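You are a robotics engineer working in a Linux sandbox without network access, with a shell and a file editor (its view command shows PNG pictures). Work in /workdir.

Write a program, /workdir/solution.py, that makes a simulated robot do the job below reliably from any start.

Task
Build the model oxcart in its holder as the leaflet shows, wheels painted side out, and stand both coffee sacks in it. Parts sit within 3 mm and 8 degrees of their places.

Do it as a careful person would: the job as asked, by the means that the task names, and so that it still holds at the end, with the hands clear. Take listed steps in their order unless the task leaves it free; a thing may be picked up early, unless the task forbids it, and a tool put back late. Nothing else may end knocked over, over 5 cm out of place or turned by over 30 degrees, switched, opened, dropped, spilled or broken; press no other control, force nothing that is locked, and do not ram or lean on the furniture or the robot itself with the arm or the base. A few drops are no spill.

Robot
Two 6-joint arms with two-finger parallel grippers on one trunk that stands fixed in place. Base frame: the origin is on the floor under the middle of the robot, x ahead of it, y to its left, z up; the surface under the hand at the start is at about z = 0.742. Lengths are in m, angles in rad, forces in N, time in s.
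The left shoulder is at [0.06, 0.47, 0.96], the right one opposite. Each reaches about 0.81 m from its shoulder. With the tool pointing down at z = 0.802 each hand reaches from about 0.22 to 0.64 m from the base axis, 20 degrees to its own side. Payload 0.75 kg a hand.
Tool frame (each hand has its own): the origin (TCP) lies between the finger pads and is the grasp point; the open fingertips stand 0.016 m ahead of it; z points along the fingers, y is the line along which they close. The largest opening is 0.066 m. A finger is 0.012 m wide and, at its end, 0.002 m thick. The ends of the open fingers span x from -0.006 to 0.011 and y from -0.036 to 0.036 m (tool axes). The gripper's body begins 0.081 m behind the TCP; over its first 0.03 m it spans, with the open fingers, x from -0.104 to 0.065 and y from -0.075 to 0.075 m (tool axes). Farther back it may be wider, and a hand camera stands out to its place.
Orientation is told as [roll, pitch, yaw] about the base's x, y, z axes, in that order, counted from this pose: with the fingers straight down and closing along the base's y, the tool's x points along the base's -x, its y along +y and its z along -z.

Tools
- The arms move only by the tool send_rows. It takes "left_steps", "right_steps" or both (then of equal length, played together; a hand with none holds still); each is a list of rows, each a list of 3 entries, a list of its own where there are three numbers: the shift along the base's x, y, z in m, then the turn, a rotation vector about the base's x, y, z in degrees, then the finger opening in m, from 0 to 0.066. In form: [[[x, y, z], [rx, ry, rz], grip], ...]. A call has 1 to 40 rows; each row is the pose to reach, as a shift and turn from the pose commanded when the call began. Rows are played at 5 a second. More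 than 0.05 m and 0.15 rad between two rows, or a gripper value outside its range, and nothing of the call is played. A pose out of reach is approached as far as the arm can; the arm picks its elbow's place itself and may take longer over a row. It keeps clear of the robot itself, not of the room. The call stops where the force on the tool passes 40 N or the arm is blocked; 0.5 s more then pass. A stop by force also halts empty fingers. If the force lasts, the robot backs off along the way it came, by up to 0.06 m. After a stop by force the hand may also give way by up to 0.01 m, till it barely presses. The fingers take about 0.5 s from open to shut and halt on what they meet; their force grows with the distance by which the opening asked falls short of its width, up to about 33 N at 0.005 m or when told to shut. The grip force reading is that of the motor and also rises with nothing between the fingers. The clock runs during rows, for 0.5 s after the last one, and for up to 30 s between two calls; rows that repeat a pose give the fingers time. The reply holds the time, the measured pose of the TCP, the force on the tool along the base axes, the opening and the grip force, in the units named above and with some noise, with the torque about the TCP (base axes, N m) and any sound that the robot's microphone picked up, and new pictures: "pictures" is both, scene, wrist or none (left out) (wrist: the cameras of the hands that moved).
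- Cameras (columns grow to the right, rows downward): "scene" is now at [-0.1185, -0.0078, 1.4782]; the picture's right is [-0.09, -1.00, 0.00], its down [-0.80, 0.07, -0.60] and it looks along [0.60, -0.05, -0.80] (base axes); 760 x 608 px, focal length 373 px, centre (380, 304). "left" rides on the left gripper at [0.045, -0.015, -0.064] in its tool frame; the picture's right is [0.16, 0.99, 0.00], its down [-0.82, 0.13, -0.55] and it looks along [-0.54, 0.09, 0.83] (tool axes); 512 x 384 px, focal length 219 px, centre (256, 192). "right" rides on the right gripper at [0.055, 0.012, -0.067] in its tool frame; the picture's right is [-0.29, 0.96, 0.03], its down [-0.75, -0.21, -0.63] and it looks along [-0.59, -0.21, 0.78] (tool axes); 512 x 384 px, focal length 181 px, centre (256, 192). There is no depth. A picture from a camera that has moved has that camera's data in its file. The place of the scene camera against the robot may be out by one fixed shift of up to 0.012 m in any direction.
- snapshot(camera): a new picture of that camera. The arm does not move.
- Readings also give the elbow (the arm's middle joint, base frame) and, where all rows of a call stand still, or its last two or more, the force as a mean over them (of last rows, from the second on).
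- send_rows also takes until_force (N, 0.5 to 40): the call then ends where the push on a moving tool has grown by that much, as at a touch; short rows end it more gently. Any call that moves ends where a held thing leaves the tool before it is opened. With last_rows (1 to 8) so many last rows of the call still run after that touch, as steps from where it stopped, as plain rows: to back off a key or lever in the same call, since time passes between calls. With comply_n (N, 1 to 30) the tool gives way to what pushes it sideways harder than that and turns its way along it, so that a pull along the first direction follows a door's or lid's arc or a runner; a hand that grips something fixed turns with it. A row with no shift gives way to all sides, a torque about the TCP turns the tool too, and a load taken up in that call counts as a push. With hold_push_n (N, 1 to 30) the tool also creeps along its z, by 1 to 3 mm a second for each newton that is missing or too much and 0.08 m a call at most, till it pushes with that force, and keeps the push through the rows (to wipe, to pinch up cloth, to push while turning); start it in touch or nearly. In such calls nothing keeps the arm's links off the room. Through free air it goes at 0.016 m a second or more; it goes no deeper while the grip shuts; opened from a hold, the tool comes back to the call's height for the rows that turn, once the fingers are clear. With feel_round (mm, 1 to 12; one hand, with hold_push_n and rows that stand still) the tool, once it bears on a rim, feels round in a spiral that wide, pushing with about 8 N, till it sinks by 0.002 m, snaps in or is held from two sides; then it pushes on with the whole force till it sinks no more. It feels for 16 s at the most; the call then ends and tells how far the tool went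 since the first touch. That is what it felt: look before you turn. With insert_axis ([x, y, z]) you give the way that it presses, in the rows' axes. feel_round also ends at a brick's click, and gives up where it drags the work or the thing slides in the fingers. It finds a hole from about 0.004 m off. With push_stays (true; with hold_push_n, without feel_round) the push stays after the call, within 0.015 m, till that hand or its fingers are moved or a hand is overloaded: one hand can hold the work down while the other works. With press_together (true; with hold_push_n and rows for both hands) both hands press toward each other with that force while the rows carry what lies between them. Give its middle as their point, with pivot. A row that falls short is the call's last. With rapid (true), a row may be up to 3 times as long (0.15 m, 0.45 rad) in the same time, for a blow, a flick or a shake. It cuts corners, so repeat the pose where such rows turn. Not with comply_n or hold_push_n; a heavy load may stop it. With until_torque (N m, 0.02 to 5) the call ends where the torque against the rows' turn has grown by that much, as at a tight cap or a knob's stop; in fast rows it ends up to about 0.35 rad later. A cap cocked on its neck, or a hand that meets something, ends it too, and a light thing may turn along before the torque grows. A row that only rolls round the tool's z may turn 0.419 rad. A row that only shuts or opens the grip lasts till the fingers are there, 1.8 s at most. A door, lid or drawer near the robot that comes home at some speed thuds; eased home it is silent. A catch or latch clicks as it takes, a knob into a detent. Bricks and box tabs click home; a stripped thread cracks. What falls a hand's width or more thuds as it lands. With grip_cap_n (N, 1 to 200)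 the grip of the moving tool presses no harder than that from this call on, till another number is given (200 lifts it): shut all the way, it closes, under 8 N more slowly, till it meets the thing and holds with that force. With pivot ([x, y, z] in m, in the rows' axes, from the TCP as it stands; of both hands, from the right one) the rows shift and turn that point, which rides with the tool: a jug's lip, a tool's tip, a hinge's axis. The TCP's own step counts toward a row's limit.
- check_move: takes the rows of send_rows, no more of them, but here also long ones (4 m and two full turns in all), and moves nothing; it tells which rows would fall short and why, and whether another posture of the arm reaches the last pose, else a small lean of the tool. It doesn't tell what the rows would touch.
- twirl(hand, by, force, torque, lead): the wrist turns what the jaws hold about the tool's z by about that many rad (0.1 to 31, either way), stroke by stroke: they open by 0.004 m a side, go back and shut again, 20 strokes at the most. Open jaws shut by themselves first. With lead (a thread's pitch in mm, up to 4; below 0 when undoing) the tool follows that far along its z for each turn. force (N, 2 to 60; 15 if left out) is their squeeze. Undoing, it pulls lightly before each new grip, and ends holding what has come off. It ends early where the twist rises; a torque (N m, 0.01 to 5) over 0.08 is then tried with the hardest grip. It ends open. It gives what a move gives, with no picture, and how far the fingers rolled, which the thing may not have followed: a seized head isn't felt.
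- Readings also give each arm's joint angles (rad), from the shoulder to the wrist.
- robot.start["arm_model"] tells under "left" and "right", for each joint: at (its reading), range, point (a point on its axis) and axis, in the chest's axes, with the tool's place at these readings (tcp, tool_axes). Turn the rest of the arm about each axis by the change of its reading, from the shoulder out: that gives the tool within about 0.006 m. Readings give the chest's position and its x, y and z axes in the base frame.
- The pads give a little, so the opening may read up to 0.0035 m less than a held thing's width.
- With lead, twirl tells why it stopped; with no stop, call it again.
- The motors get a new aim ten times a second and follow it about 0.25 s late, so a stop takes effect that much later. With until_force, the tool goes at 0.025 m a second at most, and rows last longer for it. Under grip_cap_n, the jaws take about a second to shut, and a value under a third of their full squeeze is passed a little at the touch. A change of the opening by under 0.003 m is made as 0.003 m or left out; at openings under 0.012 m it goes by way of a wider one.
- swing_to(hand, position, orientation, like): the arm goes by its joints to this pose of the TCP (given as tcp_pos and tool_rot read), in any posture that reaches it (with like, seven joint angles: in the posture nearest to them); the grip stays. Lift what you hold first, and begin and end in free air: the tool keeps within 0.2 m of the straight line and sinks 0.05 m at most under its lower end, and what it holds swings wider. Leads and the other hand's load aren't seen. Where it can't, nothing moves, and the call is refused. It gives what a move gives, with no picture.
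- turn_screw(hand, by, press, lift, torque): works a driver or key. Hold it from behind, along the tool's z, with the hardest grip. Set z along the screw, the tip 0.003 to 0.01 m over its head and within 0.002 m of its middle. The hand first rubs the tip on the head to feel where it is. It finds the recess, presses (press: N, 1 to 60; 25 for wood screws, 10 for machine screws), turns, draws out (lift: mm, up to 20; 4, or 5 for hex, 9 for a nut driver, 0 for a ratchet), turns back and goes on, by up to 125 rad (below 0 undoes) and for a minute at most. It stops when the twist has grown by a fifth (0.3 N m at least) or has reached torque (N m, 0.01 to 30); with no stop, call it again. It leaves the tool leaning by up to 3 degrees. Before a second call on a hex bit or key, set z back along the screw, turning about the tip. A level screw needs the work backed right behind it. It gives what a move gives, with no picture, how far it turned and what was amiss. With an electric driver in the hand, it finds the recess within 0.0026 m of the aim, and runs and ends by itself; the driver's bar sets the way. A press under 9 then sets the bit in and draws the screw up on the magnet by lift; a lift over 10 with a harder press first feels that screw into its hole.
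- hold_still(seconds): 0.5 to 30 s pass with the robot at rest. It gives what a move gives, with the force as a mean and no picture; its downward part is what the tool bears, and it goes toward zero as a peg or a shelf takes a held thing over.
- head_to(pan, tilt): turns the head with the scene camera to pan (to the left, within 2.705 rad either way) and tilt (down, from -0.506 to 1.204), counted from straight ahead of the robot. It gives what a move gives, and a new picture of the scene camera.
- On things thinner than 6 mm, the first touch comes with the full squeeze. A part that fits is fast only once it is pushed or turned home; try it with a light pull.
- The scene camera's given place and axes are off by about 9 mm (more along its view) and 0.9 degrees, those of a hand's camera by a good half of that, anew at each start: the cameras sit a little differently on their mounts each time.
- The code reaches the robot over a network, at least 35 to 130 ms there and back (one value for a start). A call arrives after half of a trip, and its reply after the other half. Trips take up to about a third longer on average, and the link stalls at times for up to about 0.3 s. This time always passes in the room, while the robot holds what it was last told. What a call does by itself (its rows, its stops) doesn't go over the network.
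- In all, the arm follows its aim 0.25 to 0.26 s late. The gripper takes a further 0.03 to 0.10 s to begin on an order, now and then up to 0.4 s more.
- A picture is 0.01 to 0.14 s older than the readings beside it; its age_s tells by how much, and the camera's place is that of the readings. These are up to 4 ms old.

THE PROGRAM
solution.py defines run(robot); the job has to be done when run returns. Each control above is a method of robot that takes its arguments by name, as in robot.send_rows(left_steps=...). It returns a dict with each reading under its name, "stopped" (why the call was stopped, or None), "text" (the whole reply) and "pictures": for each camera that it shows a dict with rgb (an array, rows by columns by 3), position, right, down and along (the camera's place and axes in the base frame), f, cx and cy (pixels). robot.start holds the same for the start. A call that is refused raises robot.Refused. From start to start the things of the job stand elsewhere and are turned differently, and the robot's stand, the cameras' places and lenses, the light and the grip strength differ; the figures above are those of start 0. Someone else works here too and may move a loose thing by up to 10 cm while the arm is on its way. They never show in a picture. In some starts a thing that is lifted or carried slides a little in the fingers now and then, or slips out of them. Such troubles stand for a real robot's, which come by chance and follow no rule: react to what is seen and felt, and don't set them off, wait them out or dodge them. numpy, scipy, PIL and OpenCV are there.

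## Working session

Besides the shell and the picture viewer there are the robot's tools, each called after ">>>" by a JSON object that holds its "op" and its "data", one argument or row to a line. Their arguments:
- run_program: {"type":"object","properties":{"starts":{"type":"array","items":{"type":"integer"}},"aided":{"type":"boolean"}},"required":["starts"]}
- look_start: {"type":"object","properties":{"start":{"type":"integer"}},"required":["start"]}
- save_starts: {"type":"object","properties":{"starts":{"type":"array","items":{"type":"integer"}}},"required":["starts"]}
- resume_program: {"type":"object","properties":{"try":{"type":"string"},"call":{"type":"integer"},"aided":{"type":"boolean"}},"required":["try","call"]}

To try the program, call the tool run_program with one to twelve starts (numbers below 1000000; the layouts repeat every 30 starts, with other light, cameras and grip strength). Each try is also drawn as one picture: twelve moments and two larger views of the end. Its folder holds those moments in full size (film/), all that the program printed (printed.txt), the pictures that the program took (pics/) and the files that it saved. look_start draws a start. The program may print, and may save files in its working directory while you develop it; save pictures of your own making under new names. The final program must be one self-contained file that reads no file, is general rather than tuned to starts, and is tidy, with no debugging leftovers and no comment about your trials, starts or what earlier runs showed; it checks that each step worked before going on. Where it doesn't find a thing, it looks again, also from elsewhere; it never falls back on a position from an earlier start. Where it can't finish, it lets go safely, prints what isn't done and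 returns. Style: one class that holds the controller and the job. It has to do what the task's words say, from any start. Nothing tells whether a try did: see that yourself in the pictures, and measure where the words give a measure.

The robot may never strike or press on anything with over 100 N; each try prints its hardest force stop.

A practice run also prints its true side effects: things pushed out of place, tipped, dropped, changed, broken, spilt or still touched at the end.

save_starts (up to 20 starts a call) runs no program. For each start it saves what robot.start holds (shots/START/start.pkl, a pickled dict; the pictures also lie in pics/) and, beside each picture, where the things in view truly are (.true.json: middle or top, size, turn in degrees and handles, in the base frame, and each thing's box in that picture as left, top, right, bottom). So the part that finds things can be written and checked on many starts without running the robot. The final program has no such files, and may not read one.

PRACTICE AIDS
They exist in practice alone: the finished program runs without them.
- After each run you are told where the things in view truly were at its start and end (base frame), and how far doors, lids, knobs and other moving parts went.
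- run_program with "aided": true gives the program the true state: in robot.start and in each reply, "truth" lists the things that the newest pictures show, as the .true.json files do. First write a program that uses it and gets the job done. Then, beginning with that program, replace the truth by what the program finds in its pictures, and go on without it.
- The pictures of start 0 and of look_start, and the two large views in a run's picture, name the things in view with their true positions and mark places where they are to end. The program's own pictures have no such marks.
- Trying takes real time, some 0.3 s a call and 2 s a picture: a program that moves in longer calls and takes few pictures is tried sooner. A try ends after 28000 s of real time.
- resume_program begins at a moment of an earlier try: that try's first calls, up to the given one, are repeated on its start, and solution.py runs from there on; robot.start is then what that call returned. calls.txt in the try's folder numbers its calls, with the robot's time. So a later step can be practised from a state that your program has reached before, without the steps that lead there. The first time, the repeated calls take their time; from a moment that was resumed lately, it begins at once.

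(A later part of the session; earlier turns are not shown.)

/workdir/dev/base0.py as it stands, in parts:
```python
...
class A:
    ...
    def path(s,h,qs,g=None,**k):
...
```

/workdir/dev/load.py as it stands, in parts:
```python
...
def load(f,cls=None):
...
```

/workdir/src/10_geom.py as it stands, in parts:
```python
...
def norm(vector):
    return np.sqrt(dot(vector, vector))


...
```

>>> {"op": "run_program", "data": {
  "starts": [297,299,322,323]
}}

```text
start 297: the program ran to its end; ended at 1871 s after 1001 calls; force stops 0; side effects: none; picture: runs/047_start297/film.png
truly, at the start (base frame, m): painted wheel middle [0.433, 0.118, 0.754], turned 76.0 degrees; axle collar middle [0.322, 0.087, 0.746], turned 79.0 degrees; painted wheel middle [0.367, -0.149, 0.754], turned 151.0 degrees; axle collar middle [0.259, -0.32, 0.746], turned 162.0 degrees; grooved post middle [0.698, 0.213, 0.794], turned 71.0 degrees; grooved post middle [0.682, 0.166, 0.794], turned 71.0 degrees; grooved post middle [0.666, 0.119, 0.794], turned 71.0 degrees; grooved post middle [0.649, 0.072, 0.794], turned -107.0 degrees; linchpin middle [0.578, 0.342, 0.748], turned -41.0 degrees; linchpin middle [0.358, 0.047, 0.748], turned 39.0 degrees; linchpin middle [0.516, 0.222, 0.748], turned -78.0 degrees; side board middle [0.496, -0.251, 0.778], turned 15.0 degrees; side board middle [0.516, -0.328, 0.778], turned 15.0 degrees; end board middle [0.506, -0.29, 0.778], turned -165.0 degrees; end board middle [0.526, -0.367, 0.778], turned -165.0 degrees; ox yoke middle [0.377, 0.303, 0.753], turned -160.0 degrees
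truly, at the end (base frame, m): painted wheel middle [0.527, 0.018, 0.8], turned 175.0 degrees; axle collar middle [0.528, 0.036, 0.8], turned -4.0 degrees; painted wheel middle [0.516, -0.113, 0.8], turned -5.0 degrees; axle collar middle [0.515, -0.13, 0.8], turned 176.0 degrees; grooved post middle [0.584, -0.014, 0.853], turned 172.0 degrees; grooved post middle [0.578, -0.09, 0.853], turned 85.0 degrees; grooved post middle [0.459, -0.08, 0.853], turned -6.0 degrees; grooved post middle [0.465, -0.005, 0.853], turned -94.0 degrees; linchpin middle [0.341, -0.033, 0.818], turned -23.0 degrees; linchpin middle [0.528, 0.046, 0.803], turned 21.0 degrees; linchpin middle [0.514, -0.141, 0.803], turned 176.0 degrees; side board middle [0.525, -0.009, 0.855], turned -4.0 degrees; side board middle [0.519, -0.085, 0.855], turned 175.0 degrees; end board middle [0.581, -0.053, 0.855], turned 86.0 degrees; end board middle [0.463, -0.042, 0.855], turned 86.0 degrees; ox yoke middle [0.341, -0.033, 0.816], turned -94.0 degrees
The oxcart is built.

start 299: the program ran to its end; ended at 1961 s after 986 calls; force stops 0; side effects: none; picture: runs/047_start299/film.png
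truly, at the start (base frame, m): painted wheel middle [0.399, 0.199, 0.759], turned -84.0 degrees; axle collar middle [0.436, 0.014, 0.759], turned -94.0 degrees; painted wheel middle [0.365, -0.116, 0.759], turned 49.0 degrees; axle collar middle [0.304, 0.014, 0.751], turned -175.0 degrees; grooved post middle [0.626, 0.327, 0.801], turned 93.0 degrees; grooved post middle [0.63, 0.274, 0.801], turned 93.0 degrees; grooved post middle [0.633, 0.222, 0.801], turned 97.0 degrees; grooved post middle [0.636, 0.17, 0.801], turned 93.0 degrees; linchpin middle [0.505, 0.116, 0.752], turned 140.0 degrees; linchpin middle [0.504, 0.327, 0.752], turned 8.0 degrees; linchpin middle [0.372, 0.112, 0.752], turned -53.0 degrees; side board middle [0.55, -0.144, 0.784], turned 157.0 degrees; side board middle [0.517, -0.221, 0.784], turned 157.0 degrees; end board middle [0.533, -0.182, 0.784], turned 157.0 degrees; end board middle [0.5, -0.259, 0.784], turned 157.0 degrees; ox yoke middle [0.325, 0.379, 0.758], turned -105.0 degrees
truly, at the end (base frame, m): painted wheel middle [0.522, 0.093, 0.807], turned 179.0 degrees; axle collar middle [0.519, -0.063, 0.807], turned 179.0 degrees; painted wheel middle [0.52, -0.045, 0.807], turned 179.0 degrees; axle collar middle [0.522, 0.111, 0.807], turned -1.0 degrees; grooved post middle [0.459, 0.065, 0.863], turned -89.0 degrees; grooved post middle [0.584, 0.062, 0.863], turned -179.0 degrees; grooved post middle [0.583, -0.017, 0.863], turned 89.0 degrees; grooved post middle [0.457, -0.015, 0.863], turned -1.0 degrees; linchpin middle [0.519, -0.075, 0.811], turned 146.0 degrees; linchpin middle [0.523, 0.123, 0.811], turned 15.0 degrees; side board middle [0.521, -0.015, 0.865], turned 179.0 degrees; side board middle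 [0.522, 0.064, 0.865], turned 179.0 degrees; end board middle [0.458, 0.025, 0.865], turned -91.0 degrees; end board middle [0.584, 0.023, 0.865], turned -91.0 degrees; ox yoke middle [0.33, 0.027, 0.825], turned 89.0 degrees; little coffee sack middle [0.495, 0.024, 0.872], turned 50.0 degrees
Setback: the fingers missed the collar.
Setback: the collar isn't where it was.
The oxcart is built.

start 322: the program ran to its end; ended at 2274 s after 1176 calls; force stops 0; side effects: none; picture: runs/047_start322/film.png
truly, at the start (base frame, m): painted wheel middle [0.332, 0.068, 0.755], turned 70.0 degrees; axle collar middle [0.624, 0.038, 0.747], turned -69.0 degrees; painted wheel middle [0.366, -0.148, 0.755], turned 156.0 degrees; axle collar middle [0.409, -0.438, 0.747], turned 99.0 degrees; grooved post middle [0.54, 0.326, 0.796], turned 92.0 degrees; grooved post middle [0.542, 0.276, 0.796], turned 92.0 degrees; grooved post middle [0.544, 0.225, 0.796], turned 92.0 degrees; grooved post middle [0.547, 0.174, 0.796], turned 92.0 degrees; linchpin middle [0.638, 0.313, 0.749], turned 69.0 degrees; linchpin middle [0.539, 0.073, 0.749], turned 134.0 degrees; linchpin middle [0.384, 0.205, 0.749], turned 126.0 degrees; side board middle [0.528, -0.192, 0.78], turned -164.0 degrees; side board middle [0.551, -0.27, 0.78], turned -164.0 degrees; end board middle [0.539, -0.231, 0.78], turned -164.0 degrees; end board middle [0.562, -0.309, 0.78], turned -164.0 degrees; ox yoke middle [0.387, 0.45, 0.754], turned 69.0 degrees
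truly, at the end (base frame, m): painted wheel middle [0.531, 0.047, 0.802], turned -176.0 degrees; axle collar middle [0.53, 0.065, 0.802], turned 4.0 degrees; painted wheel middle [0.542, -0.087, 0.802], turned 4.0 degrees; axle collar middle [0.543, -0.104, 0.802], turned -176.0 degrees; grooved post middle [0.6, -0.054, 0.856], turned 97.0 degrees; grooved post middle [0.473, 0.014, 0.856], turned -82.0 degrees; grooved post middle [0.594, 0.024, 0.856], turned -176.0 degrees; grooved post middle [0.479, -0.063, 0.856], turned 4.0 degrees; linchpin middle [0.544, -0.115, 0.806], turned 144.0 degrees; linchpin middle [0.529, 0.076, 0.806], turned -58.0 degrees; linchpin middle [0.352, -0.034, 0.821], turned -10.0 degrees; side board middle [0.534, 0.019, 0.858], turned -176.0 degrees; side board middle [0.54, -0.059, 0.858], turned -176.0 degrees; end board middle [0.476, -0.025, 0.858], turned -86.0 degrees; end board middle [0.597, -0.015, 0.858], turned -86.0 degrees; ox yoke middle [0.352, -0.034, 0.819], turned 93.0 degrees
Setback: no way to bring the yoke.
The oxcart is built.

start 323: the program ran to its end; ended at 2037 s after 1077 calls; force stops 0; side effects: none; picture: runs/047_start323/film.png
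truly, at the start (base frame, m): painted wheel middle [0.366, 0.249, 0.754], turned -50.0 degrees; axle collar middle [0.303, 0.136, 0.747], turned -94.0 degrees; painted wheel middle [0.447, -0.042, 0.754], turned -37.0 degrees; axle collar middle [0.618, 0.035, 0.747], turned -161.0 degrees; grooved post middle [0.715, 0.338, 0.794], turned 59.0 degrees; grooved post middle [0.689, 0.296, 0.794], turned 59.0 degrees; grooved post middle [0.663, 0.254, 0.794], turned -116.0 degrees; grooved post middle [0.638, 0.212, 0.794], turned 59.0 degrees; linchpin middle [0.464, 0.106, 0.756], turned -171.0 degrees; linchpin middle [0.328, 0.084, 0.749], turned 7.0 degrees; linchpin middle [0.61, -0.001, 0.749], turned -121.0 degrees; side board middle [0.567, -0.15, 0.779], turned 24.0 degrees; side board middle [0.598, -0.223, 0.779], turned 24.0 degrees; end board middle [0.583, -0.186, 0.779], turned -156.0 degrees; end board middle [0.614, -0.259, 0.779], turned -156.0 degrees; ox yoke middle [0.332, 0.402, 0.753], turned -173.0 degrees
truly, at the end (base frame, m): painted wheel middle [0.527, 0.15, 0.8], turned -176.0 degrees; axle collar middle [0.527, 0.167, 0.8], turned -176.0 degrees; painted wheel middle [0.537, 0.02, 0.8], turned -176.0 degrees; axle collar middle [0.538, 0.003, 0.8], turned 4.0 degrees; grooved post middle [0.594, 0.052, 0.852], turned 94.0 degrees; grooved post middle [0.476, 0.044, 0.852], turned 3.0 degrees; grooved post middle [0.589, 0.127, 0.852], turned -176.0 degrees; grooved post middle [0.471, 0.118, 0.852], turned -85.0 degrees; linchpin middle [0.525, 0.178, 0.804], turned 21.0 degrees; linchpin middle [0.539, -0.008, 0.804], turned -32.0 degrees; side board middle [0.536, 0.048, 0.854], turned 4.0 degrees; side board middle [0.531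, 0.122, 0.854], turned -176.0 degrees; end board middle [0.591, 0.089, 0.854], turned -86.0 degrees; end board middle [0.473, 0.081, 0.854], turned -86.0 degrees; ox yoke middle [0.353, 0.073, 0.816], turned 94.0 degrees; little coffee sack middle [0.558, 0.087, 0.861], turned -19.0 degrees
Setback: out of reach.
Setback: out of reach.
Setback: out of reach.
Setback: the yoke doesn't get to the collar.
The oxcart is built.
```

View /workdir/runs/047_start297/film.png

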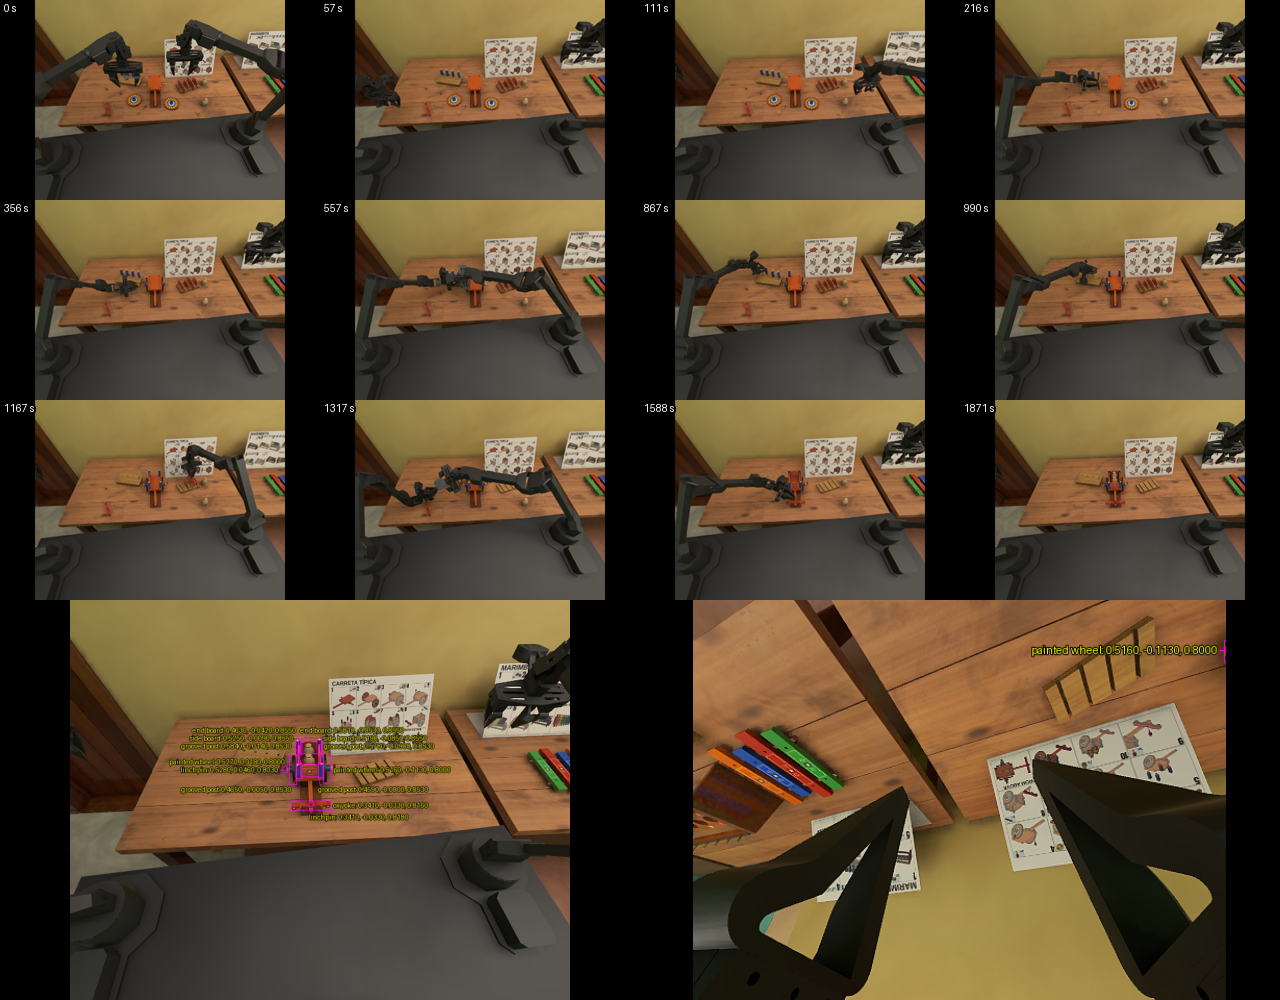

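```bash
cd /workdir && ls runs/047_start297 runs/047_start297/film && cat dev/final.py | head -60 && ls dev
```

```text
runs/047_start297:
calls.txt
film
film.png
pics
printed.txt
solution.py

runs/047_start297/film:
00_0s.png
01_57s.png
02_111s.png
03_216s.png
04_356s.png
05_557s.png
06_867s.png
07_990s.png
08_1167s.png
09_1317s.png
10_1588s.png
11_1871s.png
# final.py RUN_START...: true end state in the cart's frame
exec(open('/workdir/dev/load.py').read())
for r in sys.argv[1:]:
    V={}
    for n,st,body,views,*_ in records(rundir(r)+'/looks.pkl'):
        for v in views: V[v.call]=v
    s=st['tuning'][0];T={}
    for c in sorted(V)[-6:]:
        for t in V[c].truth or []:
            k=NAMES.get(t['name'],t['name']);l=T.setdefault(k,[]);l[:]=[u for u in l if norm(np.subtract(u['centre'],t['centre']))>0.01]+[t]
    P=np.array([t['centre'] for t in T['post']]);o=P.mean(0);e=sorted((np.array(t['centre']) for t in T['end board']),key=lambda p:p[0])
    Q=P-o;x=unit(e[1]-e[0]);x=unit((Q*np.sign(Q@x)[:,None]).sum(0)*[1,1,0]);R=rz(bearing(x));a=bearing(x)/DEG
    print(r,'scale %.3f'%s)
    for k in ('wheel','collar','pin','yoke','sack','side board','end board'):
        print('  ',k[:6].ljust(6),' | '.join('%s t%d%s'%(np.round((t['centre']-o)@R*1e3/s,1),t['tilt'],' y%.0f'%(wrap((t['yaw']-a)*DEG,QUARTER)/DEG) if k=='yoke' else '') for t in T.get(k,[])))
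    print('   post',[(round(wrap((t['yaw']-a)*DEG,QUARTER)/DEG),t['tilt']) for t in T['post']])
at.py
axle.py
base0.py
bundle.py
cmp.py
debug.py
ed.py
fake.py
final.py
free_mc.py
inhand.py
lg.sh
lib.py
load.py
mk.sh
moved.py
mv.sh
near.py
off.py
par.json
pickscores.py
pics.py
refit.py
shapes_p.py
sl.py
stall.py
t_job.py
t_mark.py
t_part.py
t_probe.py
t_res.py
t_ring.py
t_short.py
t_survey.py
t_sysid.py
tr.sh
why.py
```

```bash
cd /workdir && cat runs/047_start297/printed.txt | cut -c1-200; ls runs/047_start297/pics | tail -12; cat dev/near.py; cat src/45_job.py
```

```text
The oxcart is built.
986_right.json
986_right.png
988_left.json
988_left.png
989_right.json
989_right.png
991_left.json
991_left.png
992_right.json
992_right.png
999_left.json
999_left.png
# near.py RUN_START x y z half FROM TO maxdist [every]: crops round a point from pictures taken near it
import sys,glob,json,cv2,numpy as np,os
r,s=sys.argv[1].split('_');d=f'/workdir/runs/{r}_start{s}/';P=np.array(list(map(float,sys.argv[2:5])))/1e3;half=float(sys.argv[5])/1e3
fs=sorted((int(os.path.basename(f).split('_')[0]),f) for f in glob.glob(d+'pics/*.png'))[3:]
calls=[int(l.split()[0]) for l in open(d+'calls.txt') if 'snapshot' in l];T=[];S=240
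for c,(n,f) in zip(calls,fs):
    if int(sys.argv[6])<=c<=int(sys.argv[7]):
        j=json.load(open(f[:-3]+'json'));q=np.array([j['right'],j['down'],j['along']])@(P-j['position']);p=q[:2]/q[2]*j['f']+[j['cx'],j['cy']];h=half*j['f']/max(q[2],.03);k=S/2/h
        if q[2]<0.03 or np.linalg.norm(q)>float(sys.argv[8])/1e3 or not(0<p[0]<512 and 0<p[1]<384): continue
        im=cv2.warpAffine(cv2.imread(f),np.array([[k,0,-k*(p[0]-h)],[0,k,-k*(p[1]-h)]]),(S,S),flags=cv2.INTER_CUBIC);im=np.uint8(255*(im/255)**.75);cv2.putText(im,f"{c}{f.split('_')[-1][0]}",(3,14),0,.5,(255,255,255),1);T.append(im)
print(len(T),len(calls),len(fs));T=T[::int(sys.argv[9]) if len(sys.argv)>9 else 1][:24]
while len(T)%6: T.append(T[0]*0)
cv2.imwrite('/workdir/tmp/m.png',np.vstack([np.hstack(T[i:i+6]) for i in range(0,len(T),6)]))

# ---------------------------------------------------------------- the job's data

# Where each hand looks at first: x and y in mm (no y: along the cart), heading from the arm's own and lean
# of the view in degrees, distance in mm, and wrist roll in degrees.
SURVEY = [(-40, None, 0, 30, 300, 0), (-20, None, 35, 50, 200, -40), (10, None, 60, 60, 220, -120),
          (-30, None, 0, 65, 200, -160), (-120, None, -30, 45, 180, -90), (330, 170, 0, 15, 260, -30),
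          (330, 400, 0, 20, 260, 0), (380, 330, 70, 50, 280, 0),
          (590, 400, 0, 20, 260, 0), (620, 170, 0, 15, 260, 30),
          (90, None, -50, 35, 200, 60), (20, None, -45, 65, 220, 130), (0, None, 0, 20, 170, 20)]


# How each thing can lie: its turn, and the angle about the vertical after which it looks the same.
UPRIGHT, ON_SIDE, UPSIDE_DOWN = np.eye(3), rx(QUARTER), rx(np.pi)
LIES = {"block": [(UPRIGHT, 360)], "rack": [(UPRIGHT, 360)], "wheel": [(UPRIGHT, 1), (UPSIDE_DOWN, 1)],
        "collar": [(UPRIGHT, 1), (ON_SIDE, 180)], "pin": [(ON_SIDE, 360)], "post": [(ON_SIDE, 360)],
        "side board": [(ON_SIDE, 360)], "end board": [(ON_SIDE, 360)], "sack": [(UPRIGHT, 1), (ON_SIDE, 360)],
        "yoke": [(UPRIGHT, 180), (ON_SIDE, 360), (UPSIDE_DOWN, 180)]}
# Into how many equal poses each part can be turned about its own z.
SYMMETRY = {"wheel": 24, "collar": 24, "pin": 24, "sack": 24, "post": 1, "side board": 2, "end board": 2, "yoke": 2}
# The turns about its core by which a part's pose is easily mistaken.
MISTAKES = {"wheel": [rz(k * 5.6 * DEG) for k in (1, 2, 3)], "pin": [UPSIDE_DOWN]}
X, Y, Z = np.eye(3)


def fan(point, closing, toward, widest, width, room=99, cost=0.0):
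    """Grips round a point, tilted from one direction; room is how far the fingertips may pass the point."""
    grips = []
    for angle, sign in itertools.product(np.arange(-widest, widest + 1, 11) * DEG, (1, -1)):
        z = turn(closing * angle) @ toward
        axes = np.c_[np.cross(sign * closing, z), sign * closing, z]
        bite = min(4.5, (room - 4.85 * abs(np.sin(angle))) / max(np.cos(angle), 0.1))
        grips.append((point, pose(axes, -axes @ [3.5 * MM, 0, (16.8 - bite) * MM]), width, cost + 0.3 * angle ** 2))
    return grips


def board_grips(half):
    return [*(fan((u * half, 0, 47 - 11 * u * u), Y, -Z, 88, 4.8, cost=abs(u)) for u in (-0.55, 0, 0.55)),
            *(fan((k * (half - 9), 0, 16), Y, -k * X, 44, 4.8, cost=1) for k in (1, -1)),
            *(fan((0, k * 2.4, 28.1), Z, -k * Y, 33, 56.3, 4.6, 2) for k in (1, -1)),
            *(fan((0, -k * (0.52 * pitch - 2.4), 28.1), rx(k * pitch * DEG) @ Z, rx(k * pitch * DEG) @ Y * -k, 0, 56.3,
                  cost=2 + pitch / 5) for k in (1, -1) for pitch in (6, 11, 17))]


GRIPS = {kind: [np.array(column) for column in zip(*sum(fans, []))] for kind, fans in {
    "wheel": [fan((0, 0, 15), Y, -Z, 55, 25.8, 6.2), fan((44, 0, 3.85), Z, -X, 66, 7.7, cost=2)],
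    "collar": [fan((0, 0, 5), Y, -Z, 55, 21.8, 4.3), fan((0, 0, 4.1), Y, -X, 44, 21.8, cost=2),
               fan((5, 0, 4.1), Z, -X, 0, 8.2, cost=4),
               *(fan((3, 0, 4.1), rx(k * skew * DEG) @ Z, -X, 55, width, cost=4 + skew / 10)
                 for skew, width in ((22, 12), (45, 13.5)) for k in (1, -1))],
    "pin": [fan((0, 0, 6), X, -Y, 55, 11.4, 5), fan((0, 0, 8), X, -Z, 22, 11.4),
            fan((0, 0, -2.9), Z, -Y, 55, 33.8, 5, 4),
            *(fan((0, 0, 6), ry(k * skew * DEG) @ X, -Y, 55, width, 5, skew / 8)
              for skew, width in ((15, 14), (30, 15.5), (45, 16.5), (60, 18)) for k in (1, -1))],
    "post": [*(fan((0, 0, z), closing, -Z, widest, 15.8, cost=cost)
               for z, widest, cost in ((42, 88, 0), (14, 110, 0.5)) for closing in (X, Y)),
             *(fan((0, 0, 42), unit(X + k * Y), -Z, 77, 22.3, cost=5) for k in (1, -1)),
             *(fan((0, 0, 42), rz(skew * DEG) @ Y, rz(skew * DEG) @ ry(66 * DEG) @ -Z, 22, 19.3, cost=8)
               for side in range(0, 360, 90) for skew in (side - 15, side + 15))],
    "side board": board_grips(55.2), "end board": board_grips(33.2),
    "yoke": [*(fan((x, 0, 14), Y, -Z, 66, 15.4, cost=abs(x) / 60) for x in (-57, -27, 27, 57)),
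             *(fan((x, 0, 15), rz(k * skew * DEG) @ Y, -Z, 55, width, cost=skew / 6)
               for x in (-30, 30) for skew, width in ((20, 20), (45, 32)) for k in (1, -1)),
             *(fan((x, 0, 14), Y, Z, 44, 15.4, cost=2) for x in (-35, 35)),
             *(fan((x, 0, 15.2), Z, k * Y, 44, 12.5, 6.5, 2) for x in (-35, 35) for k in (1, -1))],
    "sack": [fan((0, 0, 65), Y, -Z, 55, 20), fan((0, 0, 35), Y, -Z, 110, 43.2, cost=1)],
}.items()}


def goal(kind, place, rotation, depth, way=Z, tip=0.0, drops=(0,), guides=(), locks=(), leeway=4.5, swept=()):
    """Where a part belongs on the cart, from which way and over what depth it goes in.

    tip is the z of its leading end, drops are heights from which it may slide home by itself, and leeway is how
    far off it may be let go. guides and locks are the numbers of the earlier goals whose parts it enters or
    holds fast. From the height catch on it stays in by itself. swept are the bodies that it pushes along on its way.
    """
    return Record(kind=kind, place=np.array(place, float), rotation=rotation, depth=depth, way=way, tip=tip * Z,
                  drops=drops, guides=guides, locks=guides + locks, leeway=leeway, swept=swept,
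                  catch=max(depth / 2, drops[-1] + 3))


# How often a part may be gripped anew on its way, and how far the fingers push before a stand follows.
REGRIPS, IDLE_STROKE = 3, 0.009
# How the yoke may be held to sweep with: its pitch, and its turn from the stroke, in degrees.
BLADES = [*((90, angle) for angle in (0, 180, 90, 270)), *itertools.product((60, 40, 20), (90, 270, 75, 285)),
          *((90, side + skew) for side in (0, 180, 90, 270) for skew in (-20, 20)),
          *itertools.product((60, 40, 20), (110, 250)), (15, 0)]
SLIDES = (0, 12, 24, 34, 42)
LEAFLET = [
    *(goal("wheel", (0, k * 54.6, AXLE_Z), rx(-k * QUARTER), 49.5, k * Y) for k in (1, -1)),
    *(goal("collar", (0, k * 79.1, AXLE_Z), rx(-k * QUARTER), 25.0, k * Y, locks=(n,)) for n, k in enumerate((1, -1))),
    *(goal("pin", (0, k * AXLE_HOLE, -19.9), UPRIGHT, 19.8, tip=-19.8, drops=(4,), locks=(n, n + 2))
      for n, k in enumerate((1, -1))),
    *(goal("post", (*SOCKETS[k], 0), rz(k * QUARTER), 11.8, tip=-11.8) for k in (2, 1, 3, 0)),
    *(goal("side board", (0, k * 38.05, 0), UPRIGHT, 55.6, drops=SLIDES, guides=posts)
      for k, posts in ((1, (6, 8)), (-1, (7, 9)))),
    *(goal("end board", (k * 60.1, 0, 0), rz(QUARTER), 55.6, drops=SLIDES, guides=posts)
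      for k, posts in ((1, (6, 7)), (-1, (8, 9)))),
    goal("yoke", (POLE_HOLE, 0, -20.9), rz(QUARTER), 6.9, leeway=1.0),
    goal("pin", (POLE_HOLE, 0, -5.3), UPRIGHT, 19.8, tip=-19.8, guides=(14,)),
    *(goal("sack", (k * 26, 0, 0), UPRIGHT, 58, drops=(0, 8), leeway=1.4) for k in (1, -1)),
]
```

```bash
cd /workdir && cat > dev/ends.py <<'E'
# ends.py RUN_START:x,y ...: the last hand pictures round the cart, one row each
import sys,glob,json,cv2,numpy as np,os
rows=[];S=260
for a in sys.argv[1:]:
    rs,xy=a.split(':');r,s=rs.split('_');d=f'/workdir/runs/{r}_start{s}/';P=np.array([*map(float,xy.split(',')),840])/1e3;half=.125
    fs=sorted((int(os.path.basename(f).split('_')[0]),f) for f in glob.glob(d+'pics/*.png'))[::-1];T=[];seen=[]
    for n,f in fs:
        j=json.load(open(f[:-3]+'json'));q=np.array([j['right'],j['down'],j['along']])@(P-j['position']);p=q[:2]/q[2]*j['f']+[j['cx'],j['cy']];h=half*j['f']/max(q[2],.03);k=S/2/h
        if q[2]<0.03 or np.linalg.norm(q)>.4 or not(60<p[0]<450 and 40<p[1]<340) or any(np.linalg.norm(np.subtract(j['position'],u))<.06 for u in seen): continue
        seen.append(j['position'])
        im=cv2.warpAffine(cv2.imread(f),np.array([[k,0,-k*(p[0]-h)],[0,k,-k*(p[1]-h)]]),(S,S),flags=cv2.INTER_CUBIC);im=np.uint8(255*(im/255)**.75);cv2.putText(im,f"{s} {n}",(3,14),0,.5,(255,255,255),1);T.append(im)
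        if len(T)==4: break
    while len(T)<4: T.append(np.zeros((S,S,3),np.uint8))
    e=cv2.imread(sorted(glob.glob(d+'film/*.png'))[-1]);H,W=e.shape[:2];T.append(cv2.resize(e[:int(H*.72)],(int(S*W/H/.72),S)))
    rows.append(np.hstack(T))
cv2.imwrite('/workdir/tmp/m.png',np.vstack(rows))
E
cat > dev/meas.py <<'E'
# meas.py: lines "name w x y z ... " (mm) with kinds w,c,o(post),p(pin),s,e,y,k -> offsets from their places in mm
import sys,re,numpy as np
from scipy.optimize import least_squares
N={'w':[(0,k*66.5,-31.5) for k in(1,-1)],'c':[(0,k*83.6,-31.5) for k in(1,-1)],'o':[(a*60.1,b*38.05,22) for a in(1,-1) for b in(1,-1)],
'p':[(0,95,-28),(0,-95,-28),(-183.5,0,-13)],'s':[(0,k*38.05,24) for k in(1,-1)],'e':[(k*60.1,0,24) for k in(1,-1)],'y':[(-183.5,0,-15)],'k':[(k*26,0,31) for k in(1,-1)]}
for l in sys.stdin:
    t=l.split();it=[];i=1
    while i<len(t):
        if t[i].isalpha(): k=t[i];i+=1
        it.append((k,np.array(list(map(float,t[i:i+3])))));i+=3
    o=np.mean([p for k,p in it if k=='o'],0);y=[p for k,p in it if k=='y'][0]
    def res(x):
        R=np.array([[np.cos(x[3]),-np.sin(x[3]),0],[np.sin(x[3]),np.cos(x[3]),0],[0,0,1]]);out=[]
        for k,p in it:
            d=(p-x[:3])@R-np.array(N[k])*x[4];out.append(d[np.linalg.norm(d,axis=1).argmin()])
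        return np.array(out)
    x=least_squares(lambda x:res(x).ravel(),[*o[:2],o[2]-22,np.arctan2(o[1]-y[1],o[0]-y[0]),1],loss='soft_l1').x
    e=np.linalg.norm(res(x),axis=1);print(t[0],'scale %.3f'%x[4],' '.join('%s%.1f'%(k,v) for (k,_),v in zip(it,e)))
E
python dev/meas.py <<'E'
297 w 527 18 800 516 -113 800 c 528 36 800 515 -130 800 o 584 -14 853 578 -90 853 459 -80 853 465 -5 853 p 341 -33 818 528 46 803 514 -141 803 s 525 -9 855 519 -85 855 e 581 -53 855 463 -42 855 y 341 -33 816
299 w 522 93 807 520 -45 807 c 519 -63 807 522 111 807 o 459 65 863 584 62 863 583 -17 863 457 -15 863 p 519 -75 811 523 123 811 s 521 -15 865 522 64 865 e 458 25 865 584 23 865 y 330 27 825 k 495 24 872
322 w 531 47 802 542 -87 802 c 530 65 802 543 -104 802 o 600 -54 856 473 14 856 594 24 856 479 -63 856 p 544 -115 806 529 76 806 352 -34 821 s 534 19 858 540 -59 858 e 476 -25 858 597 -15 858 y 352 -34 819
323 w 527 150 800 537 20 800 c 527 167 800 538 3 800 o 594 52 852 476 44 852 589 127 852 471 118 852 p 525 178 804 539 -8 804 s 536 48 854 531 122 854 e 591 89 854 473 81 854 y 353 73 816 k 558 87 861
E
python dev/ends.py 047_297:490,-45 047_299:490,25 047_322:505,-22 047_323:500,83
```

```text
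297 scale 0.990 w0.3 w0.4 c0.9 c0.2 o0.5 o0.4 o0.4 o0.4 p0.5 p1.3 p0.4 s0.9 s0.4 e1.0 e0.9 y0.5
299 scale 1.042 w0.4 w0.4 c0.6 c0.5 o0.4 o0.6 o0.3 o0.8 p0.3 p0.3 s1.0 s0.5 e0.4 e0.4 y0.7 k1.2
322 scale 1.010 w0.4 w0.3 c0.6 c0.2 o0.7 o0.2 o0.7 o0.2 p0.6 p0.4 p0.4 s0.6 s1.0 e0.5 e0.2 y0.4
323 scale 0.980 w0.9 w0.2 c0.4 c0.4 o0.3 o0.4 o0.7 o0.3 p1.2 p0.8 s1.0 s1.2 e0.4 e0.7 y0.4 k0.2
```

View /workdir/tmp/m.png

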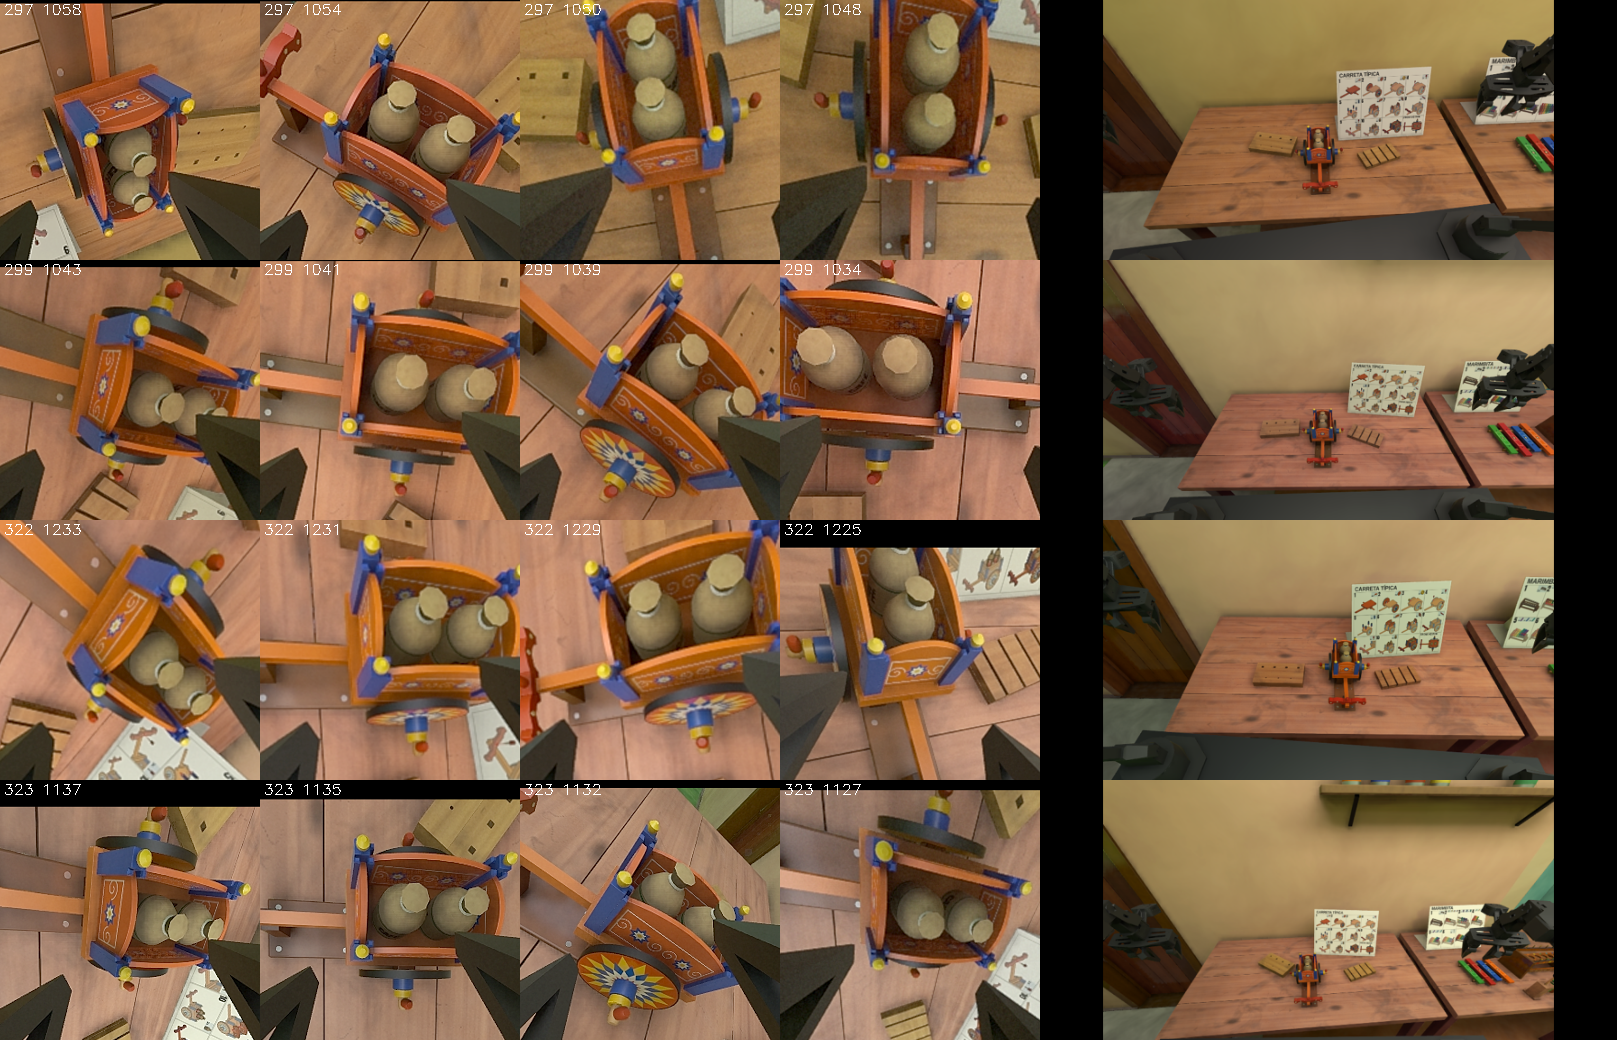

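```bash
cd /workdir && python dev/near.py 047_299 330 27 825 40 880 1000 330 3 && cp tmp/m.png tmp/m1.png && python dev/near.py 047_323 353 73 816 40 970 1100 330 3 && python -c "
import cv2,numpy as np
a=cv2.imread('tmp/m1.png')[-480:];b=cv2.imread('tmp/m.png')[-480:];cv2.imwrite('tmp/m.png',np.vstack([a,b]))"; grep -n "out of reach" src/*
```

```text
38 399 399
25 445 445
src/40_kin.py:22:    """Joint angles for any array of tool poses; out of reach they are not numbers if strict, else at their ends."""
src/40_kin.py:41:    """A cost that grows toward the ends of the joints' ranges, infinite out of reach."""
src/50_class.py:182:            raise Trouble("out of reach")
```

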